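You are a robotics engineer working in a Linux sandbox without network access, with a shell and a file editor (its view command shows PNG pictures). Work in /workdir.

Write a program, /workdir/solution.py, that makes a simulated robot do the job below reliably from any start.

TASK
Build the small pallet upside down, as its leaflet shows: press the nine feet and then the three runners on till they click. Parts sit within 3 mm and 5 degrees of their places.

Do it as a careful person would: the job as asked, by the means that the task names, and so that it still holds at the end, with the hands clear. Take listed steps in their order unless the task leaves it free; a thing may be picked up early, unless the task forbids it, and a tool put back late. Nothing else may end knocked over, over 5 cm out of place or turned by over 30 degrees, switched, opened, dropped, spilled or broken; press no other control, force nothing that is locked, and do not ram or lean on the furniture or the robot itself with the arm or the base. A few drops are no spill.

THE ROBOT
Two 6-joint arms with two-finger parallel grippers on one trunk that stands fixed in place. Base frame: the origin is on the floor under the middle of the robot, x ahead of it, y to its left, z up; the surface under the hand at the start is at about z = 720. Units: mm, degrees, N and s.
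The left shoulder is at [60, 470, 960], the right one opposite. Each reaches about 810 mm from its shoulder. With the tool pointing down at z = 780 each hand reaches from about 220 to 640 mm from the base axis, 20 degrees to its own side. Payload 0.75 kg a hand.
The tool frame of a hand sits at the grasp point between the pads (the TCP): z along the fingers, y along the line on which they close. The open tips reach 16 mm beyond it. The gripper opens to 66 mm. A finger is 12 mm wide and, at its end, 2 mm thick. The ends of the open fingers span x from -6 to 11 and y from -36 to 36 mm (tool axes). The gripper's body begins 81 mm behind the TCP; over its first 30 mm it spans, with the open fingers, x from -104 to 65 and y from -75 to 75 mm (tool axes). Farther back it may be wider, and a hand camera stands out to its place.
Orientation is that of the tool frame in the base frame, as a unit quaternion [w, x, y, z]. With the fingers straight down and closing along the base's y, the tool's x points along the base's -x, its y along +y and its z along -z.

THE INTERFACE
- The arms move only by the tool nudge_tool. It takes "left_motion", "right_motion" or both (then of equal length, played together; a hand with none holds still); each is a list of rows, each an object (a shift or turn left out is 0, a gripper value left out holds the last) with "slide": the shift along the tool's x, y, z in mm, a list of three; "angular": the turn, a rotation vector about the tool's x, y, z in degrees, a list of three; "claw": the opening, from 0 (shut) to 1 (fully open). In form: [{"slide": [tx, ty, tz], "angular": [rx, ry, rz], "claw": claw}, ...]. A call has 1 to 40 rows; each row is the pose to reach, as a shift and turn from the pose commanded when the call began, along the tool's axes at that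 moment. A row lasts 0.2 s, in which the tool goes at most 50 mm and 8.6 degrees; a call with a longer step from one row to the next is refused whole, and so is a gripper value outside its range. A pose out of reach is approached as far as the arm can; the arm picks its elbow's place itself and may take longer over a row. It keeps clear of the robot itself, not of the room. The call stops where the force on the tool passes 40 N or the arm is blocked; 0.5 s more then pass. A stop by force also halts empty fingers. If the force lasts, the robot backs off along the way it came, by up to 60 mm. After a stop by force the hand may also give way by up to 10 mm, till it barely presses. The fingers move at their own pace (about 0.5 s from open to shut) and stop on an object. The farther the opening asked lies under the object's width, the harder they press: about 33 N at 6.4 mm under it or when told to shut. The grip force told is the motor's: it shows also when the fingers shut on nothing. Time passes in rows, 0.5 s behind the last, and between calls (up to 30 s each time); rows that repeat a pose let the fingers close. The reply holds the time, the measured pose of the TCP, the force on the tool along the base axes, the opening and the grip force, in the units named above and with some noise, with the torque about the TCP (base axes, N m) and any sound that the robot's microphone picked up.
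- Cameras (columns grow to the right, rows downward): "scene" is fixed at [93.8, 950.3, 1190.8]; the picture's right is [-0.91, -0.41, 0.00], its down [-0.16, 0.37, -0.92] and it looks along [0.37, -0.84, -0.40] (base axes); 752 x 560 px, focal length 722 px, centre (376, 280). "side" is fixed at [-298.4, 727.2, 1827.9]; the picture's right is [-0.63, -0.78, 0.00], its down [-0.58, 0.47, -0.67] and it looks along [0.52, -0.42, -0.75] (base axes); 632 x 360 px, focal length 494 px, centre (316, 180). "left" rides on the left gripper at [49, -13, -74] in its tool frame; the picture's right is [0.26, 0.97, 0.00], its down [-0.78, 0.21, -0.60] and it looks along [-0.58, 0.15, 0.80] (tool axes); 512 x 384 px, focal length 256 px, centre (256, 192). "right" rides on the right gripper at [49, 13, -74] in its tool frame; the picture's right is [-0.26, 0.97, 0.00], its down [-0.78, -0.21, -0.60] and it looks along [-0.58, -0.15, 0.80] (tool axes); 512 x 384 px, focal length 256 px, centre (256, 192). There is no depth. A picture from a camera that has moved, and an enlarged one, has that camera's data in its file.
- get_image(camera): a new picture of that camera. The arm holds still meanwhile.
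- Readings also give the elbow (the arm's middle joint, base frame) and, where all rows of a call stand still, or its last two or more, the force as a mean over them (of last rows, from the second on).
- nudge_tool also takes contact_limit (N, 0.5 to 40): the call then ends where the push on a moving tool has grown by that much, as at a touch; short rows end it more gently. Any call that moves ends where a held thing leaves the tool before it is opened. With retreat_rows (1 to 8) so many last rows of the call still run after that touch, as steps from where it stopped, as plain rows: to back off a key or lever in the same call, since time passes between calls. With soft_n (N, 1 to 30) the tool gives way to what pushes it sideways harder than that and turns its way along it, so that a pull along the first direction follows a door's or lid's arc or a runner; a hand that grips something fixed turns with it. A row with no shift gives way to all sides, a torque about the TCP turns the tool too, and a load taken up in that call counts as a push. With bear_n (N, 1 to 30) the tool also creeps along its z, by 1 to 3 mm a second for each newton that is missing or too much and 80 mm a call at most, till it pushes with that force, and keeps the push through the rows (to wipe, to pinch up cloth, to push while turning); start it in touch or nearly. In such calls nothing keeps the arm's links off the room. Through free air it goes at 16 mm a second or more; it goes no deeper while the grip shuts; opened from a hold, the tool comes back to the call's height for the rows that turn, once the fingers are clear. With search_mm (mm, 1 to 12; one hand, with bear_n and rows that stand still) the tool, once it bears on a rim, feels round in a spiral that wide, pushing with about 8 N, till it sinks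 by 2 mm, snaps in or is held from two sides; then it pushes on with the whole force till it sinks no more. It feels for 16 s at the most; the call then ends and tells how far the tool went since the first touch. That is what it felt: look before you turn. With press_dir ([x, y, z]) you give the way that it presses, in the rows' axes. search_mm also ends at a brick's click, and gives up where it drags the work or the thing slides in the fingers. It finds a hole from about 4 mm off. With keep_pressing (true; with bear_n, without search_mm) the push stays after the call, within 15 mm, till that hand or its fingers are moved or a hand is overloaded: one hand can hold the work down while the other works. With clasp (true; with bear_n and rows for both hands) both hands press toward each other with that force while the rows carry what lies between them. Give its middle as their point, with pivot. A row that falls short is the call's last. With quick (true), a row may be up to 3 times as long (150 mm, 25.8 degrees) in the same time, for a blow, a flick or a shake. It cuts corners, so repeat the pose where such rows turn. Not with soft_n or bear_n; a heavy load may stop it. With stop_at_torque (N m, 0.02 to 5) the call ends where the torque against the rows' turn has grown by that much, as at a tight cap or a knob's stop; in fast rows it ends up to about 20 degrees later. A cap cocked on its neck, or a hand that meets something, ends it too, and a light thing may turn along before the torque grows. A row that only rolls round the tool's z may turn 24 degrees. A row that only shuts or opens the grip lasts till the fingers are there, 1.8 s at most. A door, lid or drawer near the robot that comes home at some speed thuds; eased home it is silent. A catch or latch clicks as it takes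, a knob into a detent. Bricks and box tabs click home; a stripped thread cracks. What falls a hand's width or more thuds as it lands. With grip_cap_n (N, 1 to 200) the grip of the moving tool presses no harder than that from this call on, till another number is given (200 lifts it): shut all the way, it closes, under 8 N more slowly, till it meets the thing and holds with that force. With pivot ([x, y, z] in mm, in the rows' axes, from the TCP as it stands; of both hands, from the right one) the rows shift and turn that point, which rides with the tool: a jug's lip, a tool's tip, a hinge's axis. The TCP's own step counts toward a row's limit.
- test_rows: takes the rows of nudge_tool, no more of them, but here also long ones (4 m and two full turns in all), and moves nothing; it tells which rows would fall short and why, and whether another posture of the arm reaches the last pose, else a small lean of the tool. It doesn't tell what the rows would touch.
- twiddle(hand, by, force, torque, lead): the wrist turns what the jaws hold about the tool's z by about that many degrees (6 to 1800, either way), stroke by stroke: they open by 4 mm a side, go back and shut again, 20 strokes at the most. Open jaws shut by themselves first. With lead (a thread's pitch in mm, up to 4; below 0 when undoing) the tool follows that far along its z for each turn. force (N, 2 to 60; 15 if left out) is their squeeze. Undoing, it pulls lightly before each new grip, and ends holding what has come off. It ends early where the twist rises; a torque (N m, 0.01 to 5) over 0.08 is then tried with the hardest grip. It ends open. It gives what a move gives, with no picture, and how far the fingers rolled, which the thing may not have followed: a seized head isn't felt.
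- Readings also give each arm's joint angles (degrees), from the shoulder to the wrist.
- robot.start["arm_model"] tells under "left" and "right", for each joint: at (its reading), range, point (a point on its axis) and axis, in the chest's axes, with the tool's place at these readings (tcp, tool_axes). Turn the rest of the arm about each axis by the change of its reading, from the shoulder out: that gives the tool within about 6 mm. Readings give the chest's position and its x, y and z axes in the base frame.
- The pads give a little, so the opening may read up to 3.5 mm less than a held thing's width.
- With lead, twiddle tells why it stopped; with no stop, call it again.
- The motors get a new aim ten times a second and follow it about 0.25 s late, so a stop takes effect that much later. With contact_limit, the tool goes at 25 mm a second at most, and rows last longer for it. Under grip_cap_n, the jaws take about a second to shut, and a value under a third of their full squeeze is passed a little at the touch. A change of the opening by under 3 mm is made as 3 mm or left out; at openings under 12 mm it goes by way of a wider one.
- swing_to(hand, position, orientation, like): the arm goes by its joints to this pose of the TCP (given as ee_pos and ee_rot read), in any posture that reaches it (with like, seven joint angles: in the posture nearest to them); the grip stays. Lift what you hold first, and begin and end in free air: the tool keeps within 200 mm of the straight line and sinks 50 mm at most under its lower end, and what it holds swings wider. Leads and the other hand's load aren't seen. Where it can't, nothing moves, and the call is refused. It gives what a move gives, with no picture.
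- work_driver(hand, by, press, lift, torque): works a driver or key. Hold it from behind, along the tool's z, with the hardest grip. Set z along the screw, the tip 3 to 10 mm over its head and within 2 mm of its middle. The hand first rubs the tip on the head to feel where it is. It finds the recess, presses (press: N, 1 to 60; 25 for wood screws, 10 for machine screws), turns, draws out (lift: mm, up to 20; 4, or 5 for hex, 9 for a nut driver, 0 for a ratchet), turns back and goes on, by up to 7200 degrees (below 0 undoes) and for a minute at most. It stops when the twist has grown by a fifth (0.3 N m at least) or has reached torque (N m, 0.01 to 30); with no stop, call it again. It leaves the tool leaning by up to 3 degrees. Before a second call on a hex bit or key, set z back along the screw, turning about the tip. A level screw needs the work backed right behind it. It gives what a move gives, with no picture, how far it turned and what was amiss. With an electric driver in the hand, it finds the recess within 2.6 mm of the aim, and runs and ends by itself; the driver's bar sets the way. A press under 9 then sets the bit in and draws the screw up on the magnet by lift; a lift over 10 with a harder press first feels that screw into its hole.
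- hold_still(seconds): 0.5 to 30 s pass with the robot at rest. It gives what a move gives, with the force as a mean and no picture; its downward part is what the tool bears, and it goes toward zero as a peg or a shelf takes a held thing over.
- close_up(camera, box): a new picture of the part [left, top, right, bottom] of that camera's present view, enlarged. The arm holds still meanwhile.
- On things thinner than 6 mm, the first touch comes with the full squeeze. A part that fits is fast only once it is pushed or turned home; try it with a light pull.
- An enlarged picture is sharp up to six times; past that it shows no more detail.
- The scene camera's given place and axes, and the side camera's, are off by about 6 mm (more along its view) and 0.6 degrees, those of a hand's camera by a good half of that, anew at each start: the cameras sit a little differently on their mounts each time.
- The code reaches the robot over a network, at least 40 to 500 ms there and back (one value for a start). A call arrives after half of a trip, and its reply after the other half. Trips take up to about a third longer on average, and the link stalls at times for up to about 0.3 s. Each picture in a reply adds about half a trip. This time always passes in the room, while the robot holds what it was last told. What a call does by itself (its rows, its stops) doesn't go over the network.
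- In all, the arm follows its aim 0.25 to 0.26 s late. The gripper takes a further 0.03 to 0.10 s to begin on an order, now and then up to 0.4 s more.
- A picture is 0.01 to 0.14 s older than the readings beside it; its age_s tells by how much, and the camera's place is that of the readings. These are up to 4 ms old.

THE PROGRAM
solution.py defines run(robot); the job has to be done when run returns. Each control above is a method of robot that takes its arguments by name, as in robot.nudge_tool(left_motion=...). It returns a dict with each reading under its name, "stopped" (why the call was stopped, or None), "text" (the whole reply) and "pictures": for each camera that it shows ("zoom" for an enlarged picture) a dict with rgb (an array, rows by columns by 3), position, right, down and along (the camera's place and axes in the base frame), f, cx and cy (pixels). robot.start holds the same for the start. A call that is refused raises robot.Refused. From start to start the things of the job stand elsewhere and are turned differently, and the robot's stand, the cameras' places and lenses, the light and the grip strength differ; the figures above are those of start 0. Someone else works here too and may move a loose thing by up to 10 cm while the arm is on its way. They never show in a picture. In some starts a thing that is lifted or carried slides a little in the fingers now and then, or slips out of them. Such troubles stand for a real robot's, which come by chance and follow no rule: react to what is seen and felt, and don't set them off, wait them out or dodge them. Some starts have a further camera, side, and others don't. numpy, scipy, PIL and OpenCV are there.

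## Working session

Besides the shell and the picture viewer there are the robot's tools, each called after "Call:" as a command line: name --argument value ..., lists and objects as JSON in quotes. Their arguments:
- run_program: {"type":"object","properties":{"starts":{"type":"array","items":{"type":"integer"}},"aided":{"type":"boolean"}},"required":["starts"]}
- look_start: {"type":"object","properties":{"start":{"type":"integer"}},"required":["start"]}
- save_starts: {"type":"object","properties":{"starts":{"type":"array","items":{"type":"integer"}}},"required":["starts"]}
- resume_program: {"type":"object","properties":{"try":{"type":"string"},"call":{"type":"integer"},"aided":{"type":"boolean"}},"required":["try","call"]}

Start 0 reads:
time: 0.0
left_ee_pos: [438.2, 356.3, 1062.5]
left_ee_rot: [-0.006, 0.0, 1.0, 0.004]
left_wrist_force: [0.3, 0.0, -0.2]
left_wrist_torque: [0.02, 0.02, 0.01]
left_grip_width: 66.0
left_finger_force: 0.0
left_joint angles: [16.8, 7.5, 0.0, 80.1, -0.1, 93.2, 16.7]
left_elbow: [154.0, 442.0, 1250.1]
right_ee_pos: [352.4, -37.9, 1020.9]
right_ee_rot: [-0.004, 0.0, 1.0, -0.006]
right_wrist_force: [0.2, 0.3, 0.0]
right_wrist_torque: [-0.01, 0.02, -0.01]
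right_grip_width: 66.0
right_finger_force: 0.0
right_joint angles: [55.9, 37.6, 0.0, 41.1, 0.0, 102.2, 55.9]
right_elbow: [188.9, -279.1, 1161.0]
chest position: [0.0, 0.1, 960.0]
chest axes: [[1.0, 0.0, 0.0], [0.0, 1.0, 0.0], [0.0, 0.0, 1.0]]
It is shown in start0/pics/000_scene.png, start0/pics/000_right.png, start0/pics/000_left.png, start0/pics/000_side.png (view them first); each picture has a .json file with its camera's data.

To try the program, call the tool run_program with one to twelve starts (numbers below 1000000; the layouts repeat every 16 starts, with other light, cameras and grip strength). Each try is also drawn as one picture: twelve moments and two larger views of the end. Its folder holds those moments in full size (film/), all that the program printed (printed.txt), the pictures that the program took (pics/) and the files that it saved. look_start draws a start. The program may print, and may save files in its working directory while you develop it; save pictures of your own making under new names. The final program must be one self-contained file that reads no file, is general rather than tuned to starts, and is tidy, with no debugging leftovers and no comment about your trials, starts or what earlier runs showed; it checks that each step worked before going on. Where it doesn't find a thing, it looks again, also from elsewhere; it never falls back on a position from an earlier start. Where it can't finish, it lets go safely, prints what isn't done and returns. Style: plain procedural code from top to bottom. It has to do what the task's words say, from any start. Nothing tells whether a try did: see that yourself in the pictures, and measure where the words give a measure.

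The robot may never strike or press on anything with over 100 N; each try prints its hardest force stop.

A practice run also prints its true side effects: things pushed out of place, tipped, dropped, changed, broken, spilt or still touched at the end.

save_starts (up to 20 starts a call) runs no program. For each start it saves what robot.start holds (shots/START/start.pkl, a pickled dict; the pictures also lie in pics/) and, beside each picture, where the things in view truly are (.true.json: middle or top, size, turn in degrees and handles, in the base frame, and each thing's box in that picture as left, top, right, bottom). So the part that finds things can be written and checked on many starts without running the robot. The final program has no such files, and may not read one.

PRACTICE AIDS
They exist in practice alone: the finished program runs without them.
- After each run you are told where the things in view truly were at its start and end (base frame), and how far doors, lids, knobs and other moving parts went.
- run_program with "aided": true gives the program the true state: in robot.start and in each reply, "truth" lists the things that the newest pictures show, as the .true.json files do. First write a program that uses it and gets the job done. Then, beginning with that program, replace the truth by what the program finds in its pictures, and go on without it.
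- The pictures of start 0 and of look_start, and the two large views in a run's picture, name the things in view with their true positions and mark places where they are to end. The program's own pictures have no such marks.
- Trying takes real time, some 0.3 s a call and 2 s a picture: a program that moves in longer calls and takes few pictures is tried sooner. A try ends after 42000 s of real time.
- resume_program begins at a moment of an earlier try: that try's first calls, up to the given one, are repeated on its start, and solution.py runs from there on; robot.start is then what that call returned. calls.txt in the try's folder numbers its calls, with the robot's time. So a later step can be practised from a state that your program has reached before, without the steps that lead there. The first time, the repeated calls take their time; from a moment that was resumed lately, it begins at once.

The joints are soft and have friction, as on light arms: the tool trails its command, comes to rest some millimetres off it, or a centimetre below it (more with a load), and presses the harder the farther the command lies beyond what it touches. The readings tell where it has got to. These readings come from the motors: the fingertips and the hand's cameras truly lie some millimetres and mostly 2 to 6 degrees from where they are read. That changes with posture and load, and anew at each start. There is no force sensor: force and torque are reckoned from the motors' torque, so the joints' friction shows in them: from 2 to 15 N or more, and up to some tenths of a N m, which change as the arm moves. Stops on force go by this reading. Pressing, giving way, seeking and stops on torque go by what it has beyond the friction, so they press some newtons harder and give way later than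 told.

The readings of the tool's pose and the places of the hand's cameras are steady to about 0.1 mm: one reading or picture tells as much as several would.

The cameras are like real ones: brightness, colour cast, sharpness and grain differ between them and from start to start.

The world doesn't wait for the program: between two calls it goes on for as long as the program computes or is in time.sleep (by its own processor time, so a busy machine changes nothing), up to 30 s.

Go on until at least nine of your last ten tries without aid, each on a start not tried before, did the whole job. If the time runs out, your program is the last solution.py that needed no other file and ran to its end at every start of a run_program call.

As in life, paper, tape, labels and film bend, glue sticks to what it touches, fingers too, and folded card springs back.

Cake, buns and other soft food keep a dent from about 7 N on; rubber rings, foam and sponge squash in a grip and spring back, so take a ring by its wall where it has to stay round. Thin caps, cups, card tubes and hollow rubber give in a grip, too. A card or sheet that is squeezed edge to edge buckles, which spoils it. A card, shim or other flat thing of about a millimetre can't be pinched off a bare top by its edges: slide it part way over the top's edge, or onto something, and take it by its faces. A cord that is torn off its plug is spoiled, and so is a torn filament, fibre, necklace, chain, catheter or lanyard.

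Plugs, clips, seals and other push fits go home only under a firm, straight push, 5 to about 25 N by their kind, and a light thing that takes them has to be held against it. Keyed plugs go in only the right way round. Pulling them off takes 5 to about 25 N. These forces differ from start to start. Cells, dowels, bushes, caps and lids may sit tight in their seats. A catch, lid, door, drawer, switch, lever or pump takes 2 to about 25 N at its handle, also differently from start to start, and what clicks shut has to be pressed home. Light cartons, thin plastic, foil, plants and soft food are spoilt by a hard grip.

```bash
cd /workdir; ls -laR . | head -50; cat start0/pics/*.json; nproc; free -g; python3 -c "import cv2, scipy, numpy, sys; print(cv2.__version__, scipy.__version__, numpy.__version__, sys.version)"
```

```text
.:
total 16
drwxr-xr-x  4 agent agent 4096 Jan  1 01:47 .
drwxr-xr-x 22 root  root  4096 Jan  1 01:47 ..
drwxr-xr-x  2 agent agent 4096 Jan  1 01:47 pics
drwxr-xr-x  3 agent agent 4096 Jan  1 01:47 start0

./pics:
total 8
drwxr-xr-x 2 agent agent 4096 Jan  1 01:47 .
drwxr-xr-x 4 agent agent 4096 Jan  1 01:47 ..

./start0:
total 12
drwxr-xr-x 3 agent agent 4096 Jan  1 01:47 .
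drwxr-xr-x 4 agent agent 4096 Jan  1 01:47 ..
drwxr-xr-x 2 agent agent 4096 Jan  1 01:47 pics

./start0/pics:
total 1600
drwxr-xr-x 2 agent agent   4096 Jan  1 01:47 .
drwxr-xr-x 3 agent agent   4096 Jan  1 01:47 ..
-rw-r--r-- 1 agent agent    195 Jan  1  1970 000_left.json
-rw-r--r-- 1 agent agent 263625 Jan  1  1970 000_left.png
-rw-r--r-- 1 agent agent    197 Jan  1  1970 000_right.json
-rw-r--r-- 1 agent agent 300952 Jan  1  1970 000_right.png
-rw-r--r-- 1 agent agent    195 Jan  1  1970 000_scene.json
-rw-r--r-- 1 agent agent 639640 Jan  1  1970 000_scene.png
-rw-r--r-- 1 agent agent    197 Jan  1  1970 000_side.json
-rw-r--r-- 1 agent agent 400341 Jan  1  1970 000_side.png
{"position": [390.8, 342.8, 1138.1], "right": [-0.2549, 0.9669, 0.0092], "down": [0.7837, 0.2011, 0.5877], "along": [0.5664, 0.157, -0.8091], "f": 256.3, "cx": 256.0, "cy": 192.0, "age_s": 0.074}{"position": [304.1, -24.8, 1095.8], "right": [0.2549, 0.9669, -0.0142], "down": [0.7815, -0.1974, 0.5919], "along": [0.5694, -0.162, -0.8059], "f": 256.3, "cx": 256.0, "cy": 192.0, "age_s": 0.082}{"position": [93.8, 950.3, 1190.8], "right": [-0.914, -0.4057, 0.0], "down": [-0.1636, 0.3686, -0.9151], "along": [0.3713, -0.8364, -0.4032], "f": 722.3, "cx": 376.0, "cy": 280.0, "age_s": 0.098}{"position": [-298.4, 727.2, 1827.9], "right": [-0.6271, -0.7789, 0.0], "down": [-0.5813, 0.468, -0.6657], "along": [0.5185, -0.4174, -0.7463], "f": 494.5, "cx": 316.0, "cy": 180.0, "age_s": 0.103}2
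               total        used        free      shared  buff/cache   available
Mem:               3           0           3           0           0           3
Swap:              0           0           0
4.12.0 1.16.1 2.3.5 3.13.15 (main, Aug  5 2026, 12:25:43) [GCC 15.3.0]
```

View /workdir/start0/pics/000_scene.png

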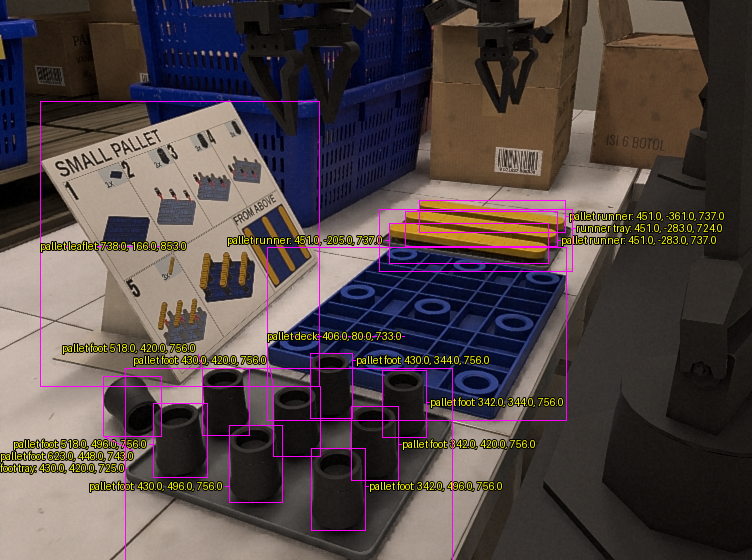

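View /workdir/start0/pics/000_right.png

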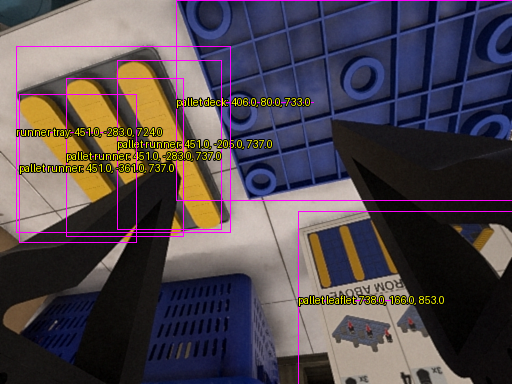

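View /workdir/start0/pics/000_left.png

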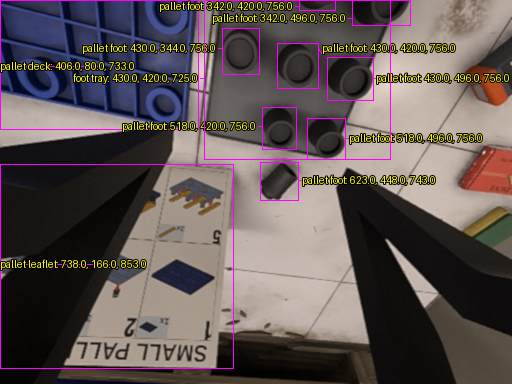

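View /workdir/start0/pics/000_side.png

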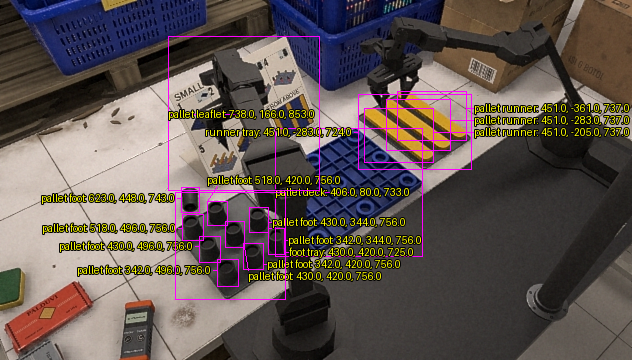

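Call:
save_starts --starts '[0,1,2,3,4,5,6,7,8,9,10,11,12,13,14,15]'

```text
shots/0: start.pkl, pics/000_scene.true.json, pics/000_right.true.json, pics/000_left.true.json, pics/000_side.true.json
shots/1: start.pkl, pics/000_scene.true.json, pics/000_right.true.json, pics/000_left.true.json, pics/000_side.true.json
shots/2: start.pkl, pics/000_scene.true.json, pics/000_right.true.json, pics/000_left.true.json, pics/000_side.true.json
shots/3: start.pkl, pics/000_scene.true.json, pics/000_right.true.json, pics/000_left.true.json, pics/000_side.true.json
shots/4: start.pkl, pics/000_scene.true.json, pics/000_right.true.json, pics/000_left.true.json, pics/000_side.true.json
shots/5: start.pkl, pics/000_scene.true.json, pics/000_right.true.json, pics/000_left.true.json, pics/000_side.true.json
shots/6: start.pkl, pics/000_scene.true.json, pics/000_right.true.json, pics/000_left.true.json, pics/000_side.true.json
shots/7: start.pkl, pics/000_scene.true.json, pics/000_right.true.json, pics/000_left.true.json, pics/000_side.true.json
shots/8: start.pkl, pics/000_scene.true.json, pics/000_right.true.json, pics/000_left.true.json, pics/000_side.true.json
shots/9: start.pkl, pics/000_scene.true.json, pics/000_right.true.json, pics/000_left.true.json, pics/000_side.true.json
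shots/10: start.pkl, pics/000_scene.true.json, pics/000_right.true.json, pics/000_left.true.json, pics/000_side.true.json
shots/11: start.pkl, pics/000_scene.true.json, pics/000_right.true.json, pics/000_left.true.json, pics/000_side.true.json
shots/12: start.pkl, pics/000_scene.true.json, pics/000_right.true.json, pics/000_left.true.json, pics/000_side.true.json
shots/13: start.pkl, pics/000_scene.true.json, pics/000_right.true.json, pics/000_left.true.json, pics/000_side.true.json
shots/14: start.pkl, pics/000_scene.true.json, pics/000_right.true.json, pics/000_left.true.json, pics/000_side.true.json
shots/15: start.pkl, pics/000_scene.true.json, pics/000_right.true.json, pics/000_left.true.json, pics/000_side.true.json
```

```bash
cd /workdir; ls shots/0 shots/0/pics; cat shots/0/pics/000_scene.true.json; echo; python3 -c "
import pickle
s=pickle.load(open('shots/0/start.pkl','rb'))
for k,v in s.items():
    if k=='pictures':
        for c,p in v.items(): print(c,{a:(b if a!='rgb' else b.shape) for a,b in p.items()})
    else: print(k,':',v)
"
```

```text
shots/0:
pics
start.pkl

shots/0/pics:
000_left.json
000_left.png
000_left.true.json
000_right.json
000_right.png
000_right.true.json
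000_scene.json
000_scene.png
000_scene.true.json
000_side.json
000_side.png
000_side.true.json
{"time_s": 0.0, "things": [{"name": "pallet deck", "centre": [406.0, 80.0, 733.0], "size": [400.0, 300.0, 26.0], "yaw": -90.0, "tilt": 0, "foot_top_z": [720.0, 746.0], "box": [267, 247, 566, 420]}, {"name": "pallet foot", "centre": [342.0, 496.0, 756.0], "size": [49.0, 49.0, 64.0], "yaw": -90.0, "tilt": 0, "foot_top_z": [724.0, 788.0], "box": [311, 448, 365, 530]}, {"name": "pallet foot", "centre": [342.0, 420.0, 756.0], "size": [49.0, 49.0, 64.0], "yaw": -90.0, "tilt": 0, "foot_top_z": [724.0, 788.0], "box": [351, 406, 398, 480]}, {"name": "pallet foot", "centre": [342.0, 344.0, 756.0], "size": [49.0, 49.0, 64.0], "yaw": -90.0, "tilt": 0, "foot_top_z": [724.0, 788.0], "box": [382, 370, 426, 437]}, {"name": "pallet foot", "centre": [430.0, 496.0, 756.0], "size": [49.0, 49.0, 64.0], "yaw": -90.0, "tilt": 0, "foot_top_z": [724.0, 788.0], "box": [229, 425, 282, 502]}, {"name": "pallet foot", "centre": [430.0, 420.0, 756.0], "size": [49.0, 49.0, 64.0], "yaw": -90.0, "tilt": 0, "foot_top_z": [724.0, 788.0], "box": [273, 386, 320, 456]}, {"name": "pallet foot", "centre": [430.0, 344.0, 756.0], "size": [49.0, 49.0, 64.0], "yaw": -90.0, "tilt": 0, "foot_top_z": [724.0, 788.0], "box": [310, 353, 352, 418]}, {"name": "pallet foot", "centre": [518.0, 496.0, 756.0], "size": [49.0, 49.0, 64.0], "yaw": -90.0, "tilt": 0, "foot_top_z": [724.0, 788.0], "box": [153, 403, 207, 477]}, {"name": "pallet foot", "centre": [518.0, 420.0, 756.0], "size": [49.0, 49.0, 64.0], "yaw": -90.0, "tilt": 0, "foot_top_z": [724.0, 788.0], "box": [202, 368, 249, 435]}, {"name": "pallet foot", "centre": [623.0, 448.0, 743.0], "size": [49.0, 49.0, 64.0], "yaw": 154.0, "tilt": 93, "foot_top_z": [717.0, 770.0], "box":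 [103, 376, 161, 436]}, {"name": "pallet runner", "centre": [451.0, -205.0, 737.0], "size": [48.0, 288.0, 26.0], "yaw": -90.0, "tilt": 0, "foot_top_z": [724.0, 750.0], "box": [389, 223, 548, 263]}, {"name": "pallet runner", "centre": [451.0, -283.0, 737.0], "size": [48.0, 288.0, 26.0], "yaw": -90.0, "tilt": 0, "foot_top_z": [724.0, 750.0], "box": [405, 211, 557, 246]}, {"name": "pallet runner", "centre": [451.0, -361.0, 737.0], "size": [48.0, 288.0, 26.0], "yaw": -90.0, "tilt": 0, "foot_top_z": [724.0, 750.0], "box": [419, 200, 565, 232]}, {"name": "foot tray", "centre": [430.0, 420.0, 725.0], "size": [225.0, 270.0, 11.0], "yaw": -90.0, "tilt": 0, "foot_top_z": [720.0, 731.0], "box": [125, 368, 452, 560]}, {"name": "runner tray", "centre": [451.0, -283.0, 724.0], "size": [225.0, 310.0, 9.0], "yaw": -90.0, "tilt": 0, "foot_top_z": [720.0, 729.0], "box": [379, 209, 572, 271]}, {"name": "pallet leaflet", "centre": [738.0, 166.0, 853.0], "size": [420.0, 193.0, 265.0], "yaw": -85.0, "tilt": 0, "foot_top_z": [720.0, 985.0], "box": [40, 101, 319, 386]}]}
stopped : None
text : time: 0.0
left_ee_pos: [438.2, 356.3, 1062.5]
left_ee_rot: [-0.006, 0.0, 1.0, 0.004]
left_wrist_force: [0.3, 0.0, -0.2]
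left_wrist_torque: [0.02, 0.02, 0.01]
left_grip_width: 66.0
left_finger_force: 0.0
left_joint angles: [16.8, 7.5, 0.0, 80.1, -0.1, 93.2, 16.7]
left_elbow: [154.0, 442.0, 1250.1]
right_ee_pos: [352.4, -37.9, 1020.9]
right_ee_rot: [-0.004, 0.0, 1.0, -0.006]
right_wrist_force: [0.2, 0.3, 0.0]
right_wrist_torque: [-0.01, 0.02, -0.01]
right_grip_width: 66.0
right_finger_force: 0.0
right_joint angles: [55.9, 37.6, 0.0, 41.1, 0.0, 102.2, 55.9]
right_elbow: [188.9, -279.1, 1161.0]
chest position: [0.0, 0.1, 960.0]
chest axes: [[1.0, 0.0, 0.0], [0.0, 1.0, 0.0], [0.0, 0.0, 1.0]]
time : 0.0
left_ee_pos : [438.2, 356.3, 1062.5]
left_ee_rot : [-0.006, 0.0, 1.0, 0.004]
left_wrist_force : [0.3, 0.0, -0.2]
left_wrist_torque : [0.02, 0.02, 0.01]
left_grip_width : 66.0
left_finger_force : 0.0
left_joint angles : [16.8, 7.5, 0.0, 80.1, -0.1, 93.2, 16.7]
left_elbow : [154.0, 442.0, 1250.1]
right_ee_pos : [352.4, -37.9, 1020.9]
right_ee_rot : [-0.004, 0.0, 1.0, -0.006]
right_wrist_force : [0.2, 0.3, 0.0]
right_wrist_torque : [-0.01, 0.02, -0.01]
right_grip_width : 66.0
right_finger_force : 0.0
right_joint angles : [55.9, 37.6, 0.0, 41.1, 0.0, 102.2, 55.9]
right_elbow : [188.9, -279.1, 1161.0]
chest position : [0.0, 0.1, 960.0]
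chest axes : [[1.0, 0.0, 0.0], [0.0, 1.0, 0.0], [0.0, 0.0, 1.0]]
scene {'position': array([  93.8,  950.3, 1190.8]), 'right': array([-0.914 , -0.4057,  0.    ]), 'down': array([-0.1636,  0.3686, -0.9151]), 'along': array([ 0.3713, -0.8364, -0.4032]), 'f': 722.3, 'cx': 376.0, 'cy': 280.0, 'age_s': 0.098, 'rgb': (560, 752, 3)}
right {'position': array([ 304.1,  -24.8, 1095.8]), 'right': array([ 0.2549,  0.9669, -0.0142]), 'down': array([ 0.7815, -0.1974,  0.5919]), 'along': array([ 0.5694, -0.162 , -0.8059]), 'f': 256.3, 'cx': 256.0, 'cy': 192.0, 'age_s': 0.082, 'rgb': (384, 512, 3)}
left {'position': array([ 390.8,  342.8, 1138.1]), 'right': array([-0.2549,  0.9669,  0.0092]), 'down': array([0.7837, 0.2011, 0.5877]), 'along': array([ 0.5664,  0.157 , -0.8091]), 'f': 256.3, 'cx': 256.0, 'cy': 192.0, 'age_s': 0.074, 'rgb': (384, 512, 3)}
side {'position': array([-298.4,  727.2, 1827.9]), 'right': array([-0.6271, -0.7789,  0.    ]), 'down': array([-0.5813,  0.468 , -0.6657]), 'along': array([ 0.5185, -0.4174, -0.7463]), 'f': 494.5, 'cx': 316.0, 'cy': 180.0, 'age_s': 0.103, 'rgb': (360, 632, 3)}
arm_model : {'left': {'at': [16.83, 7.46, 0.0, 80.14, -0.14, 93.17, 16.73], 'range': [[-175.0, 175.0], [-104.0, 70.0], [0.0, 0.0], [2.0, 178.0], [-175.0, 175.0], [-105.0, 126.0], [-175.0, 175.0]], 'point': [[60.0, 470.0, -48.0], [60.0, 470.0, 0.0], [60.0, 470.0, 0.0], [153.8, 441.6, 289.7], [345.1, 383.8, 298.1], [440.7, 354.8, 302.3], [439.4, 355.5, 197.6]], 'axis': [[0.0, 0.0, -1.0], [0.2895, 0.9572, 0.0], [0.0, 0.0, 0.0], [0.2895, 0.9572, 0.0], [-0.9563, 0.2893, -0.0418], [0.2894, 0.9572, 0.0025], [0.0121, -0.0063, 0.9999]], 'slides': [False, False, False, False, False, False, False], 'tcp': [438.3, 356.1, 102.6], 'tool_axes': [[-0.9999, 0.0008, 0.0113], [0.0009, 1.0, 0.0063], [-0.0113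, 0.0063, -0.9999]]}, 'right': {'at': [55.94, 37.57, 0.0, 41.06, 0.0, 102.19, 55.85], 'range': [[-175.0, 175.0], [-104.0, 70.0], [0.0, 0.0], [2.0, 178.0], [-175.0, 175.0], [-105.0, 126.0], [-175.0, 175.0]], 'point': [[60.0, -470.0, -48.1], [60.0, -470.0, 0.0], [60.0, -470.0, 0.0], [188.9, -279.4, 201.5], [298.7, -116.9, 240.9], [353.6, -35.7, 260.6], [352.8, -36.9, 155.9]], 'axis': [[0.0, 0.0, 1.0], [-0.8285, 0.56, 0.0], [0.0, 0.0, 0.0], [-0.8285, 0.56, 0.0], [0.5491, 0.8122, 0.1971], [-0.8285, 0.5601, -0.0001], [-0.0081, -0.012, -0.9999]], 'slides': [False, False, False, False, False, False, False], 'tcp': [352.1, -38.1, 60.9], 'tool_axes': [[-1.0, -0.0007, 0.0073], [-0.0008, 0.9999, -0.012], [-0.0073, -0.012, -0.9999]]}}
```

```bash
cd /workdir; python3 -c "
import pickle,json,glob
for i in range(16):
    s=pickle.load(open(f'shots/{i}/start.pkl','rb'))
    print('=====',i,list(s['pictures']), s['left_ee_pos'], s['right_ee_pos'], s['chest position'], s['pictures']['scene']['position'], s['pictures']['scene']['f'], s['pictures']['left']['f'])
    th={}
    for f in sorted(glob.glob(f'shots/{i}/pics/*.true.json')):
        for t in json.load(open(f))['things']:
            th[(t['name'],tuple(t['centre']))]=t
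    for k in sorted(th):
        t=th[k]
        if t['name']=='pallet foot' and t['tilt']==0: continue
        print('  ',t['name'],t['centre'],t['size'],t['yaw'],t['tilt'],t['foot_top_z'])
    print('   feet',[(t['centre'][:2]) for t in th.values() if t['name']=='pallet foot' and t['tilt']==0], set(tuple(t['size']) for t in th.values() if t['name']=='pallet foot'))
"
```

```text
===== 0 ['scene', 'right', 'left', 'side'] [438.2, 356.3, 1062.5] [352.4, -37.9, 1020.9] [0.0, 0.1, 960.0] [  93.8  950.3 1190.8] 722.3 256.3
   foot tray [430.0, 420.0, 725.0] [225.0, 270.0, 11.0] -90.0 0 [720.0, 731.0]
   pallet deck [406.0, 80.0, 733.0] [400.0, 300.0, 26.0] -90.0 0 [720.0, 746.0]
   pallet foot [623.0, 448.0, 743.0] [49.0, 49.0, 64.0] 154.0 93 [717.0, 770.0]
   pallet leaflet [738.0, 166.0, 853.0] [420.0, 193.0, 265.0] -85.0 0 [720.0, 985.0]
   pallet runner [451.0, -361.0, 737.0] [48.0, 288.0, 26.0] -90.0 0 [724.0, 750.0]
   pallet runner [451.0, -283.0, 737.0] [48.0, 288.0, 26.0] -90.0 0 [724.0, 750.0]
   pallet runner [451.0, -205.0, 737.0] [48.0, 288.0, 26.0] -90.0 0 [724.0, 750.0]
   runner tray [451.0, -283.0, 724.0] [225.0, 310.0, 9.0] -90.0 0 [720.0, 729.0]
   feet [[342.0, 496.0], [342.0, 420.0], [342.0, 344.0], [430.0, 496.0], [430.0, 420.0], [430.0, 344.0], [518.0, 496.0], [518.0, 420.0]] {(49.0, 49.0, 64.0)}
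===== 1 ['scene', 'right', 'left', 'side'] [358.7, 299.2, 989.5] [354.1, -2.0, 973.1] [0.1, 0.1, 960.3] [ 102.3  974.1 1211.6] 769.3 256.3
   foot tray [430.0, 420.0, 725.0] [225.0, 270.0, 11.0] -90.0 0 [720.0, 731.0]
   pallet deck [456.0, 75.0, 733.0] [400.0, 300.0, 26.0] -92.0 0 [720.0, 746.0]
   pallet foot [274.0, 515.0, 743.0] [49.0, 49.0, 64.0] -132.0 93 [716.0, 771.0]
   pallet foot [606.0, 423.0, 743.0] [49.0, 49.0, 64.0] 142.0 93 [712.0, 775.0]
   pallet leaflet [735.0, 112.0, 853.0] [420.0, 193.0, 265.0] -90.0 0 [720.0, 985.0]
   pallet runner [436.0, -353.0, 737.0] [48.0, 288.0, 26.0] -91.0 0 [724.0, 750.0]
   pallet runner [438.0, -275.0, 737.0] [48.0, 288.0, 26.0] -91.0 0 [724.0, 750.0]
   pallet runner [440.0, -197.0, 737.0] [48.0, 288.0, 26.0] -91.0 0 [724.0, 750.0]
   runner tray [438.0, -275.0, 724.0] [225.0, 310.0, 9.0] -91.0 0 [720.0, 729.0]
   feet [[342.0, 420.0], [342.0, 344.0], [430.0, 496.0], [430.0, 420.0], [430.0, 344.0], [518.0, 496.0], [518.0, 420.0]] {(49.0, 49.0, 64.0)}
===== 2 ['scene', 'right', 'left', 'side'] [344.8, 337.0, 978.4] [352.6, -28.1, 979.1] [-0.0, 0.0, 960.0] [  19.4 1300.5 1240.8] 769.3 256.3
   foot tray [428.0, 415.0, 725.0] [225.0, 270.0, 11.0] -92.0 0 [720.0, 731.0]
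   pallet deck [420.0, 74.0, 733.0] [400.0, 300.0, 26.0] -91.0 0 [720.0, 746.0]
   pallet leaflet [753.0, 100.0, 853.0] [420.0, 193.0, 265.0] -90.0 0 [720.0, 985.0]
   pallet runner [430.0, -206.0, 737.0] [48.0, 288.0, 26.0] -81.0 0 [724.0, 750.0]
   pallet runner [442.0, -283.0, 737.0] [48.0, 288.0, 26.0] -81.0 0 [724.0, 750.0]
   pallet runner [454.0, -360.0, 737.0] [48.0, 288.0, 26.0] -81.0 0 [724.0, 750.0]
   runner tray [442.0, -283.0, 724.0] [225.0, 310.0, 9.0] -81.0 0 [720.0, 729.0]
   feet [[343.0, 495.0], [340.0, 419.0], [337.0, 343.0], [431.0, 491.0], [428.0, 415.0], [425.0, 339.0], [519.0, 487.0], [516.0, 411.0], [513.0, 336.0]] {(49.0, 49.0, 64.0)}
===== 3 ['scene', 'right', 'left', 'side'] [366.1, 386.5, 1063.6] [289.5, -18.4, 1043.2] [0.2, 0.1, 960.0] [  39.2 1010.4 1081.4] 769.3 256.3
   foot tray [422.0, 471.0, 725.0] [225.0, 270.0, 11.0] -91.0 0 [720.0, 731.0]
   pallet deck [445.0, 130.0, 733.0] [400.0, 300.0, 26.0] -90.0 0 [720.0, 746.0]
   pallet runner [417.0, -322.0, 737.0] [48.0, 288.0, 26.0] -103.0 0 [724.0, 750.0]
   pallet runner [435.0, -246.0, 737.0] [48.0, 288.0, 26.0] -103.0 0 [724.0, 750.0]
   pallet runner [452.0, -170.0, 737.0] [48.0, 288.0, 26.0] -103.0 0 [724.0, 750.0]
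   runner tray [435.0, -246.0, 724.0] [225.0, 310.0, 9.0] -103.0 0 [720.0, 729.0]
   feet [[336.0, 549.0], [335.0, 473.0], [333.0, 397.0], [424.0, 547.0], [422.0, 471.0], [421.0, 395.0], [512.0, 545.0], [510.0, 469.0], [509.0, 393.0]] {(49.0, 49.0, 64.0)}
===== 4 ['scene', 'right', 'left', 'side'] [379.7, 396.0, 1046.1] [285.4, -47.6, 1051.2] [0.2, 0.1, 960.1] [ 204.6 1003.6 1130.3] 768.0 256.3Traceback (most recent call last):
  File "<string>", line 13, in <module>
    print('  ',t['name'],t['centre'],t['size'],t['yaw'],t['tilt'],t['foot_top_z'])
                                     ~^^^^^^^^
KeyError: 'size'
```

```bash
cd /workdir; mkdir -p v; python3 -c "
from PIL import Image
for g in range(4):
    im=Image.new('RGB',(1504,1120))
    for k in range(4):
        i=g*4+k
        im.paste(Image.open(f'shots/{i}/pics/000_scene.png'),((k%2)*752,(k//2)*560))
    im.save(f'v/sc{g}.png')
"
```

```text
(no output)
```

View /workdir/v/sc0.png

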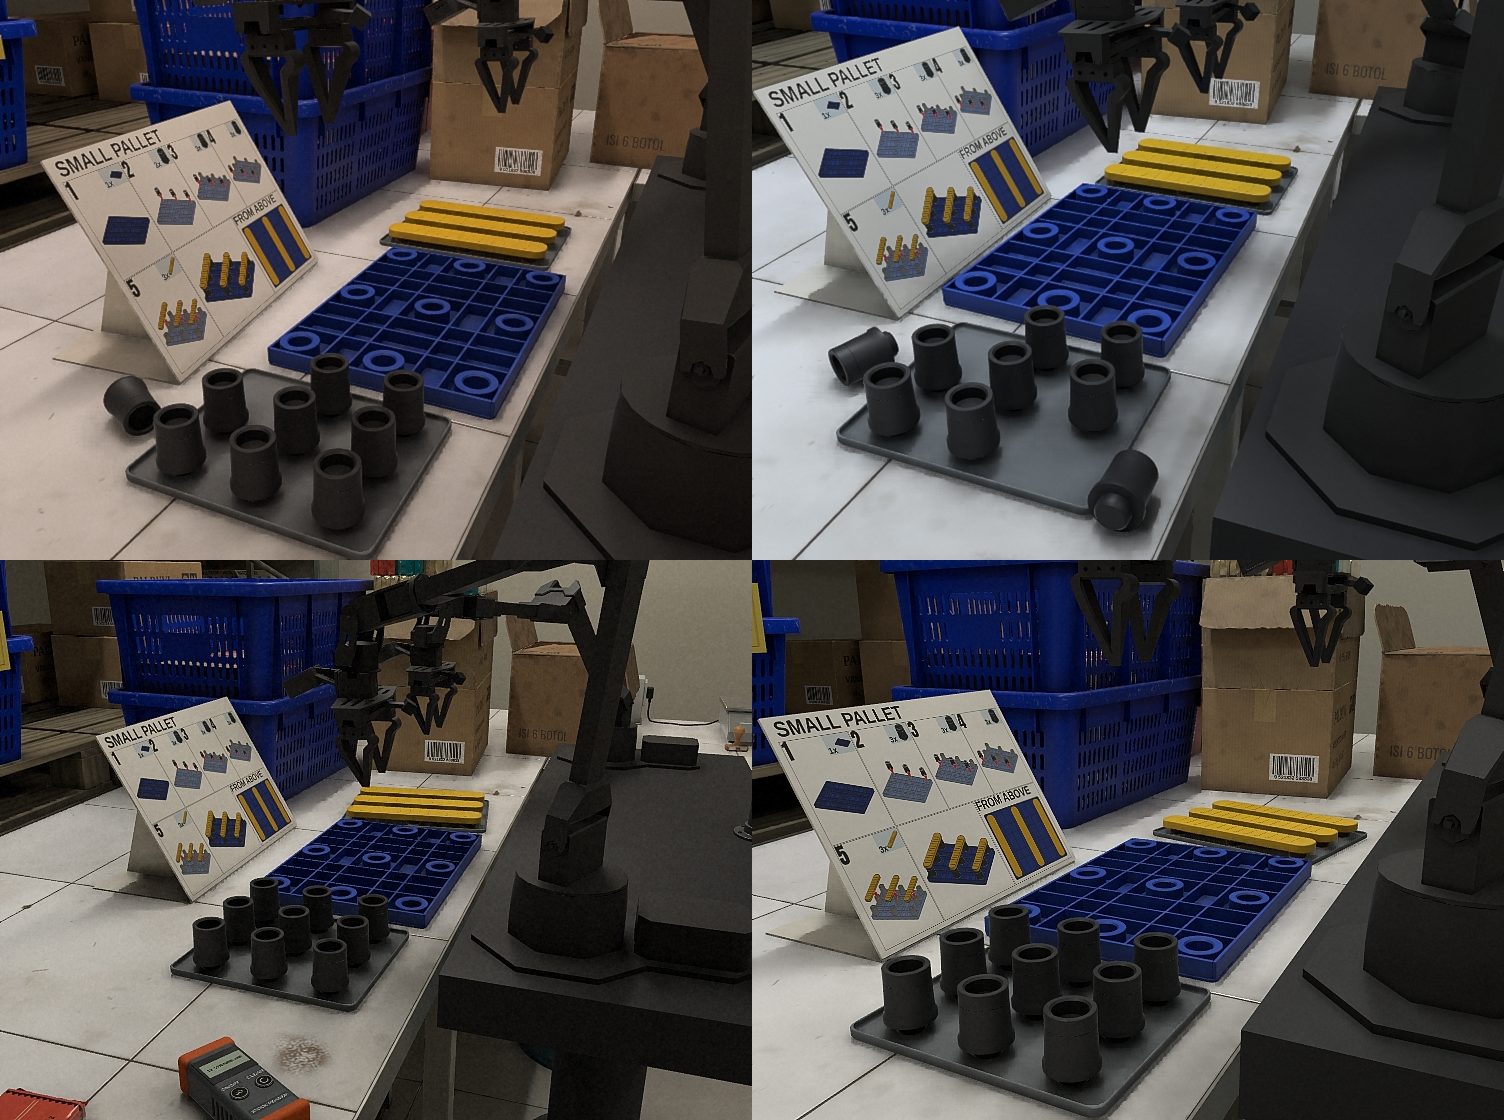

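```bash
cd /workdir; python3 -c "
import pickle,json,glob
for i in range(4,16):
    s=pickle.load(open(f'shots/{i}/start.pkl','rb'))
    print('=====',i,list(s['pictures']), s['left_ee_pos'], s['right_ee_pos'], s['chest position'], s['pictures']['scene']['position'], s['pictures']['scene']['f'], s['pictures']['left']['f'])
    th={}
    for f in sorted(glob.glob(f'shots/{i}/pics/*.true.json')):
        for t in json.load(open(f))['things']:
            th[(t['name'],tuple(t['centre']))]=t
    for k in sorted(th):
        t=th[k]
        if 'size' not in t: print('  ',t); continue
        if t['name']=='pallet foot' and t['tilt']==0: continue
        print('  ',t['name'],t['centre'],t['size'],t['yaw'],t['tilt'],t['foot_top_z'])
    print('   feet',[(t['centre'][:2]) for t in th.values() if t['name']=='pallet foot' and t['tilt']==0], set(tuple(t['size']) for t in th.values() if t['name']=='pallet foot'))
"
```

```text
===== 4 ['scene', 'right', 'left', 'side'] [379.7, 396.0, 1046.1] [285.4, -47.6, 1051.2] [0.2, 0.1, 960.1] [ 204.6 1003.6 1130.3] 768.0 256.3
   {'name': 'barcode reader clear key', 'centre': [316.0, 738.0, 763.0], 'handles': [[316.0, 738.0, 765.0]], 'moves': 'slides', 'axis': [0.0, 0.0, -1.0], 'now': -0.0, 'shut_open': [0.0, 2.0]}
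   foot tray [430.0, 420.0, 725.0] [225.0, 270.0, 11.0] -90.0 0 [720.0, 731.0]
   pallet deck [446.0, 75.0, 733.0] [400.0, 300.0, 26.0] -88.0 0 [720.0, 746.0]
   pallet foot [628.0, 337.0, 743.0] [49.0, 49.0, 64.0] -54.0 93 [708.0, 778.0]
   pallet runner [448.0, -208.0, 737.0] [48.0, 288.0, 26.0] -80.0 0 [724.0, 750.0]
   pallet runner [463.0, -284.0, 737.0] [48.0, 288.0, 26.0] -80.0 0 [724.0, 750.0]
   pallet runner [477.0, -361.0, 737.0] [48.0, 288.0, 26.0] -80.0 0 [724.0, 750.0]
   runner tray [463.0, -284.0, 724.0] [225.0, 310.0, 9.0] -80.0 0 [720.0, 729.0]
   feet [[342.0, 496.0], [342.0, 420.0], [342.0, 344.0], [430.0, 496.0], [430.0, 420.0], [430.0, 344.0], [518.0, 496.0], [518.0, 420.0]] {(49.0, 49.0, 64.0)}
===== 5 ['scene', 'right', 'left', 'side'] [435.5, 338.1, 1017.6] [348.7, -61.0, 960.5] [-0.0, -0.1, 960.0] [ 199.4 1021.5 1059. ] 769.3 256.3
   foot tray [418.0, 433.0, 725.0] [225.0, 270.0, 11.0] -91.0 0 [720.0, 731.0]
   pallet deck [445.0, 80.0, 733.0] [400.0, 300.0, 26.0] -90.0 0 [720.0, 746.0]
   pallet foot [516.0, 476.0, 747.0] [49.0, 49.0, 64.0] -101.0 93 [711.0, 783.0]
   pallet foot [600.0, 364.0, 743.0] [49.0, 49.0, 64.0] -63.0 93 [717.0, 770.0]
   pallet leaflet [740.0, 114.0, 853.0] [420.0, 193.0, 265.0] -89.0 0 [720.0, 985.0]
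   pallet runner [421.0, -358.0, 737.0] [48.0, 288.0, 26.0] -91.0 0 [724.0, 750.0]
   pallet runner [423.0, -280.0, 737.0] [48.0, 288.0, 26.0] -91.0 0 [724.0, 750.0]
   pallet runner [425.0, -202.0, 737.0] [48.0, 288.0, 26.0] -91.0 0 [724.0, 750.0]
   runner tray [423.0, -280.0, 724.0] [225.0, 310.0, 9.0] -91.0 0 [720.0, 729.0]
   feet [[331.0, 511.0], [330.0, 435.0], [328.0, 359.0], [419.0, 509.0], [418.0, 433.0], [416.0, 357.0], [506.0, 431.0]] {(49.0, 49.0, 64.0)}
===== 6 ['scene', 'right', 'left', 'side'] [482.4, 333.3, 960.8] [352.9, -31.6, 1032.9] [-0.0, 0.0, 960.0] [ 156.3 -836.1 1269.4] 621.3 256.3
   foot tray [441.0, 378.0, 725.0] [225.0, 270.0, 11.0] -94.0 0 [720.0, 731.0]
   pallet deck [476.0, 26.0, 733.0] [400.0, 300.0, 26.0] -93.0 0 [720.0, 746.0]
   pallet foot [650.0, 332.0, 743.0] [49.0, 49.0, 64.0] -21.0 93 [707.0, 779.0]
   pallet leaflet [750.0, 60.0, 853.0] [420.0, 193.0, 265.0] -90.0 0 [720.0, 985.0]
   pallet runner [426.0, -256.0, 737.0] [48.0, 288.0, 26.0] -89.0 0 [724.0, 750.0]
   pallet runner [428.0, -334.0, 737.0] [48.0, 288.0, 26.0] -89.0 0 [724.0, 750.0]
   pallet runner [430.0, -411.0, 737.0] [48.0, 288.0, 26.0] -89.0 0 [724.0, 750.0]
   runner tray [428.0, -334.0, 724.0] [225.0, 310.0, 9.0] -89.0 0 [720.0, 729.0]
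   feet [[358.0, 459.0], [354.0, 383.0], [349.0, 307.0], [446.0, 454.0], [441.0, 378.0], [437.0, 302.0], [534.0, 448.0], [529.0, 372.0]] {(49.0, 49.0, 64.0)}
===== 7 ['scene', 'right', 'left', 'side'] [399.5, 326.4, 1051.9] [349.5, -52.8, 992.8] [0.1, -0.1, 960.1] [ 179.3 1044.2 1060.6] 769.3 256.3
   foot tray [480.0, 420.0, 725.0] [225.0, 270.0, 11.0] -90.0 0 [720.0, 731.0]
   pallet deck [489.0, 76.0, 733.0] [400.0, 300.0, 26.0] -92.0 0 [720.0, 746.0]
   pallet foot [309.0, 534.0, 743.0] [49.0, 49.0, 64.0] 152.0 93 [713.0, 774.0]
   pallet foot [650.0, 377.0, 743.0] [49.0, 49.0, 64.0] -91.0 93 [707.0, 779.0]
   pallet runner [487.0, -200.0, 737.0] [48.0, 288.0, 26.0] -88.0 0 [724.0, 750.0]
   pallet runner [490.0, -278.0, 737.0] [48.0, 288.0, 26.0] -88.0 0 [724.0, 750.0]
   pallet runner [492.0, -356.0, 737.0] [48.0, 288.0, 26.0] -88.0 0 [724.0, 750.0]
   runner tray [490.0, -278.0, 724.0] [225.0, 310.0, 9.0] -88.0 0 [720.0, 729.0]
   feet [[392.0, 496.0], [392.0, 420.0], [392.0, 344.0], [480.0, 420.0], [480.0, 344.0], [568.0, 496.0], [568.0, 420.0]] {(49.0, 49.0, 64.0)}
===== 8 ['scene', 'right', 'left', 'side'] [392.0, 379.4, 1024.4] [350.0, -51.5, 998.6] [-0.1, -0.0, 960.0] [  34.5 -779.8 1165.9] 702.1 256.3
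   foot tray [457.0, 427.0, 725.0] [225.0, 270.0, 11.0] -96.0 0 [720.0, 731.0]
   pallet deck [445.0, 80.0, 733.0] [400.0, 300.0, 26.0] -90.0 0 [720.0, 746.0]
   pallet runner [443.0, -187.0, 737.0] [48.0, 288.0, 26.0] -88.0 0 [724.0, 750.0]
   pallet runner [446.0, -265.0, 737.0] [48.0, 288.0, 26.0] -88.0 0 [724.0, 750.0]
   pallet runner [449.0, -343.0, 737.0] [48.0, 288.0, 26.0] -88.0 0 [724.0, 750.0]
   runner tray [446.0, -265.0, 724.0] [225.0, 310.0, 9.0] -88.0 0 [720.0, 729.0]
   feet [[378.0, 512.0], [369.0, 436.0], [361.0, 361.0], [465.0, 502.0], [457.0, 427.0], [448.0, 351.0], [552.0, 492.0], [544.0, 417.0], [535.0, 341.0]] {(49.0, 49.0, 64.0)}
===== 9 ['scene', 'right', 'left', 'side'] [363.7, 355.5, 1028.7] [352.5, -28.5, 995.7] [-0.0, 0.1, 960.0] [ 215.1 1038.9 1063.9] 763.4 256.3
   foot tray [480.0, 470.0, 725.0] [225.0, 270.0, 11.0] -90.0 0 [720.0, 731.0]
   pallet deck [482.0, 125.0, 733.0] [400.0, 300.0, 26.0] -89.0 0 [720.0, 746.0]
   pallet foot [658.0, 453.0, 743.0] [49.0, 49.0, 64.0] 137.0 93 [713.0, 774.0]
   pallet runner [459.0, -148.0, 737.0] [48.0, 288.0, 26.0] -86.0 0 [724.0, 750.0]
   pallet runner [465.0, -226.0, 737.0] [48.0, 288.0, 26.0] -86.0 0 [724.0, 750.0]
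   pallet runner [471.0, -304.0, 737.0] [48.0, 288.0, 26.0] -86.0 0 [724.0, 750.0]
   runner tray [465.0, -226.0, 724.0] [225.0, 310.0, 9.0] -86.0 0 [720.0, 729.0]
   feet [[392.0, 546.0], [392.0, 470.0], [392.0, 394.0], [480.0, 546.0], [480.0, 470.0], [480.0, 394.0], [568.0, 546.0], [568.0, 470.0]] {(49.0, 49.0, 64.0)}
===== 10 ['scene', 'right', 'left', 'side'] [418.6, 272.1, 959.6] [339.6, -100.0, 989.7] [0.0, -0.0, 960.0] [ 358.2 -957.7 1244.3] 650.5 256.3
   barcode reader [440.0, 640.0, 742.0] [151.0, 62.0, 44.0] -30.0 0 [720.0, 764.0]
   foot tray [530.0, 320.0, 725.0] [225.0, 270.0, 11.0] -90.0 0 [720.0, 731.0]
   pallet deck [514.0, -26.0, 733.0] [400.0, 300.0, 26.0] -91.0 0 [720.0, 746.0]
   pallet foot [727.0, 358.0, 743.0] [49.0, 49.0, 64.0] 142.0 93 [711.0, 775.0]
   pallet runner [526.0, -471.0, 737.0] [48.0, 288.0, 26.0] -101.0 0 [724.0, 750.0]
   pallet runner [541.0, -394.0, 737.0] [48.0, 288.0, 26.0] -101.0 0 [724.0, 750.0]
   pallet runner [556.0, -318.0, 737.0] [48.0, 288.0, 26.0] -101.0 0 [724.0, 750.0]
   runner tray [541.0, -394.0, 724.0] [225.0, 310.0, 9.0] -101.0 0 [720.0, 729.0]
   feet [[442.0, 396.0], [442.0, 320.0], [442.0, 244.0], [530.0, 396.0], [530.0, 320.0], [530.0, 244.0], [618.0, 396.0], [618.0, 320.0]] {(49.0, 49.0, 64.0)}
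===== 11 ['scene', 'right', 'left', 'side'] [363.1, 206.6, 979.5] [341.6, -92.1, 1001.9] [0.0, 0.1, 959.9] [  35.3  841.4 1228.2] 769.3 256.3
   foot tray [471.0, 326.0, 725.0] [225.0, 270.0, 11.0] -90.0 0 [720.0, 731.0]
   pallet deck [466.0, -23.0, 733.0] [400.0, 300.0, 26.0] -89.0 0 [720.0, 746.0]
   pallet foot [577.0, 410.0, 747.0] [49.0, 49.0, 64.0] -171.0 93 [721.0, 774.0]
   pallet foot [643.0, 307.0, 743.0] [49.0, 49.0, 64.0] 134.0 93 [717.0, 770.0]
   pallet runner [507.0, -295.0, 737.0] [48.0, 288.0, 26.0] -82.0 0 [724.0, 750.0]
   pallet runner [518.0, -373.0, 737.0] [48.0, 288.0, 26.0] -82.0 0 [724.0, 750.0]
   pallet runner [528.0, -450.0, 737.0] [48.0, 288.0, 26.0] -82.0 0 [724.0, 750.0]
   runner tray [518.0, -373.0, 724.0] [225.0, 310.0, 9.0] -82.0 0 [720.0, 729.0]
   feet [[382.0, 402.0], [383.0, 326.0], [383.0, 250.0], [470.0, 402.0], [471.0, 326.0], [471.0, 250.0], [559.0, 327.0]] {(49.0, 49.0, 64.0)}
===== 12 ['scene', 'right', 'left', 'side'] [380.8, 171.7, 972.3] [337.0, -108.3, 993.7] [0.1, -0.1, 960.2] [ 129.   845.5 1095.3] 769.3 256.3
   foot tray [480.0, 320.0, 725.0] [225.0, 270.0, 11.0] -90.0 0 [720.0, 731.0]
   pallet deck [492.0, -32.0, 733.0] [400.0, 300.0, 26.0] -90.0 0 [720.0, 746.0]
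   pallet foot [565.0, 334.0, 747.0] [49.0, 49.0, 64.0] 131.0 94 [715.0, 779.0]
   pallet foot [698.0, 191.0, 743.0] [49.0, 49.0, 64.0] 120.0 93 [715.0, 772.0]
   pallet runner [458.0, -459.0, 737.0] [48.0, 288.0, 26.0] -90.0 0 [724.0, 750.0]
   pallet runner [458.0, -381.0, 737.0] [48.0, 288.0, 26.0] -90.0 0 [724.0, 750.0]
   pallet runner [458.0, -303.0, 737.0] [48.0, 288.0, 26.0] -90.0 0 [724.0, 750.0]
   runner tray [458.0, -381.0, 724.0] [225.0, 310.0, 9.0] -90.0 0 [720.0, 729.0]
   feet [[392.0, 396.0], [392.0, 320.0], [392.0, 244.0], [480.0, 396.0], [480.0, 320.0], [480.0, 244.0], [568.0, 396.0]] {(49.0, 49.0, 64.0)}
===== 13 ['scene', 'right', 'left', 'side'] [394.2, 373.5, 1059.8] [289.3, -21.3, 1044.9] [-0.1, -0.1, 959.9] [ 160.1 1287.  1341.9] 769.3 256.3
   foot tray [430.0, 420.0, 725.0] [225.0, 270.0, 11.0] -90.0 0 [720.0, 731.0]
   pallet deck [452.0, 77.0, 733.0] [400.0, 300.0, 26.0] -89.0 0 [720.0, 746.0]
   pallet runner [435.0, -366.0, 737.0] [48.0, 288.0, 26.0] -103.0 0 [724.0, 750.0]
   pallet runner [453.0, -290.0, 737.0] [48.0, 288.0, 26.0] -103.0 0 [724.0, 750.0]
   pallet runner [470.0, -214.0, 737.0] [48.0, 288.0, 26.0] -103.0 0 [724.0, 750.0]
   feet [[342.0, 496.0], [342.0, 420.0], [342.0, 344.0], [430.0, 496.0], [430.0, 420.0], [430.0, 344.0], [518.0, 496.0], [518.0, 420.0], [518.0, 344.0]] {(49.0, 49.0, 64.0)}
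===== 14 ['scene', 'right', 'left', 'side'] [391.6, 371.8, 978.7] [349.8, -51.2, 978.0] [0.0, -0.1, 959.9] [ 188.3  960.1 1218.2] 704.5 256.3
   barcode reader [340.0, 740.0, 742.0] [151.0, 62.0, 44.0] -30.0 0 [720.0, 764.0]
   foot tray [426.0, 420.0, 725.0] [225.0, 270.0, 11.0] -93.0 0 [720.0, 731.0]
   pallet deck [445.0, 80.0, 733.0] [400.0, 300.0, 26.0] -90.0 0 [720.0, 746.0]
   pallet foot [607.0, 381.0, 743.0] [49.0, 49.0, 64.0] 49.0 93 [711.0, 775.0]
   pallet runner [408.0, -334.0, 737.0] [48.0, 288.0, 26.0] -90.0 0 [724.0, 750.0]
   pallet runner [408.0, -256.0, 737.0] [48.0, 288.0, 26.0] -90.0 0 [724.0, 750.0]
   pallet runner [408.0, -178.0, 737.0] [48.0, 288.0, 26.0] -90.0 0 [724.0, 750.0]
   runner tray [408.0, -256.0, 724.0] [225.0, 310.0, 9.0] -90.0 0 [720.0, 729.0]
   feet [[341.0, 500.0], [338.0, 424.0], [334.0, 348.0], [429.0, 496.0], [426.0, 420.0], [422.0, 344.0], [517.0, 492.0], [514.0, 416.0]] {(49.0, 49.0, 64.0)}
===== 15 ['scene', 'right', 'left', 'side'] [351.5, 226.6, 1047.0] [349.7, -53.5, 966.9] [-0.0, -0.1, 960.0] [  -6.7  902.  1141.4] 769.3 256.3
   foot tray [484.0, 410.0, 725.0] [225.0, 270.0, 11.0] -90.0 0 [720.0, 731.0]
   pallet deck [497.0, 80.0, 733.0] [400.0, 300.0, 26.0] -90.0 0 [720.0, 746.0]
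   pallet foot [591.0, 487.0, 749.0] [49.0, 49.0, 64.0] -64.0 88 [722.0, 776.0]
   pallet foot [655.0, 354.0, 743.0] [49.0, 49.0, 64.0] 58.0 93 [717.0, 770.0]
   pallet runner [468.0, -211.0, 737.0] [48.0, 288.0, 26.0] -89.0 0 [724.0, 750.0]
   pallet runner [469.0, -289.0, 737.0] [48.0, 288.0, 26.0] -89.0 0 [724.0, 750.0]
   pallet runner [470.0, -367.0, 737.0] [48.0, 288.0, 26.0] -89.0 0 [724.0, 750.0]
   runner tray [469.0, -289.0, 724.0] [225.0, 310.0, 9.0] -89.0 0 [720.0, 729.0]
   feet [[395.0, 486.0], [396.0, 410.0], [396.0, 334.0], [483.0, 486.0], [484.0, 410.0], [484.0, 334.0], [572.0, 410.0]] {(49.0, 49.0, 64.0)}
```

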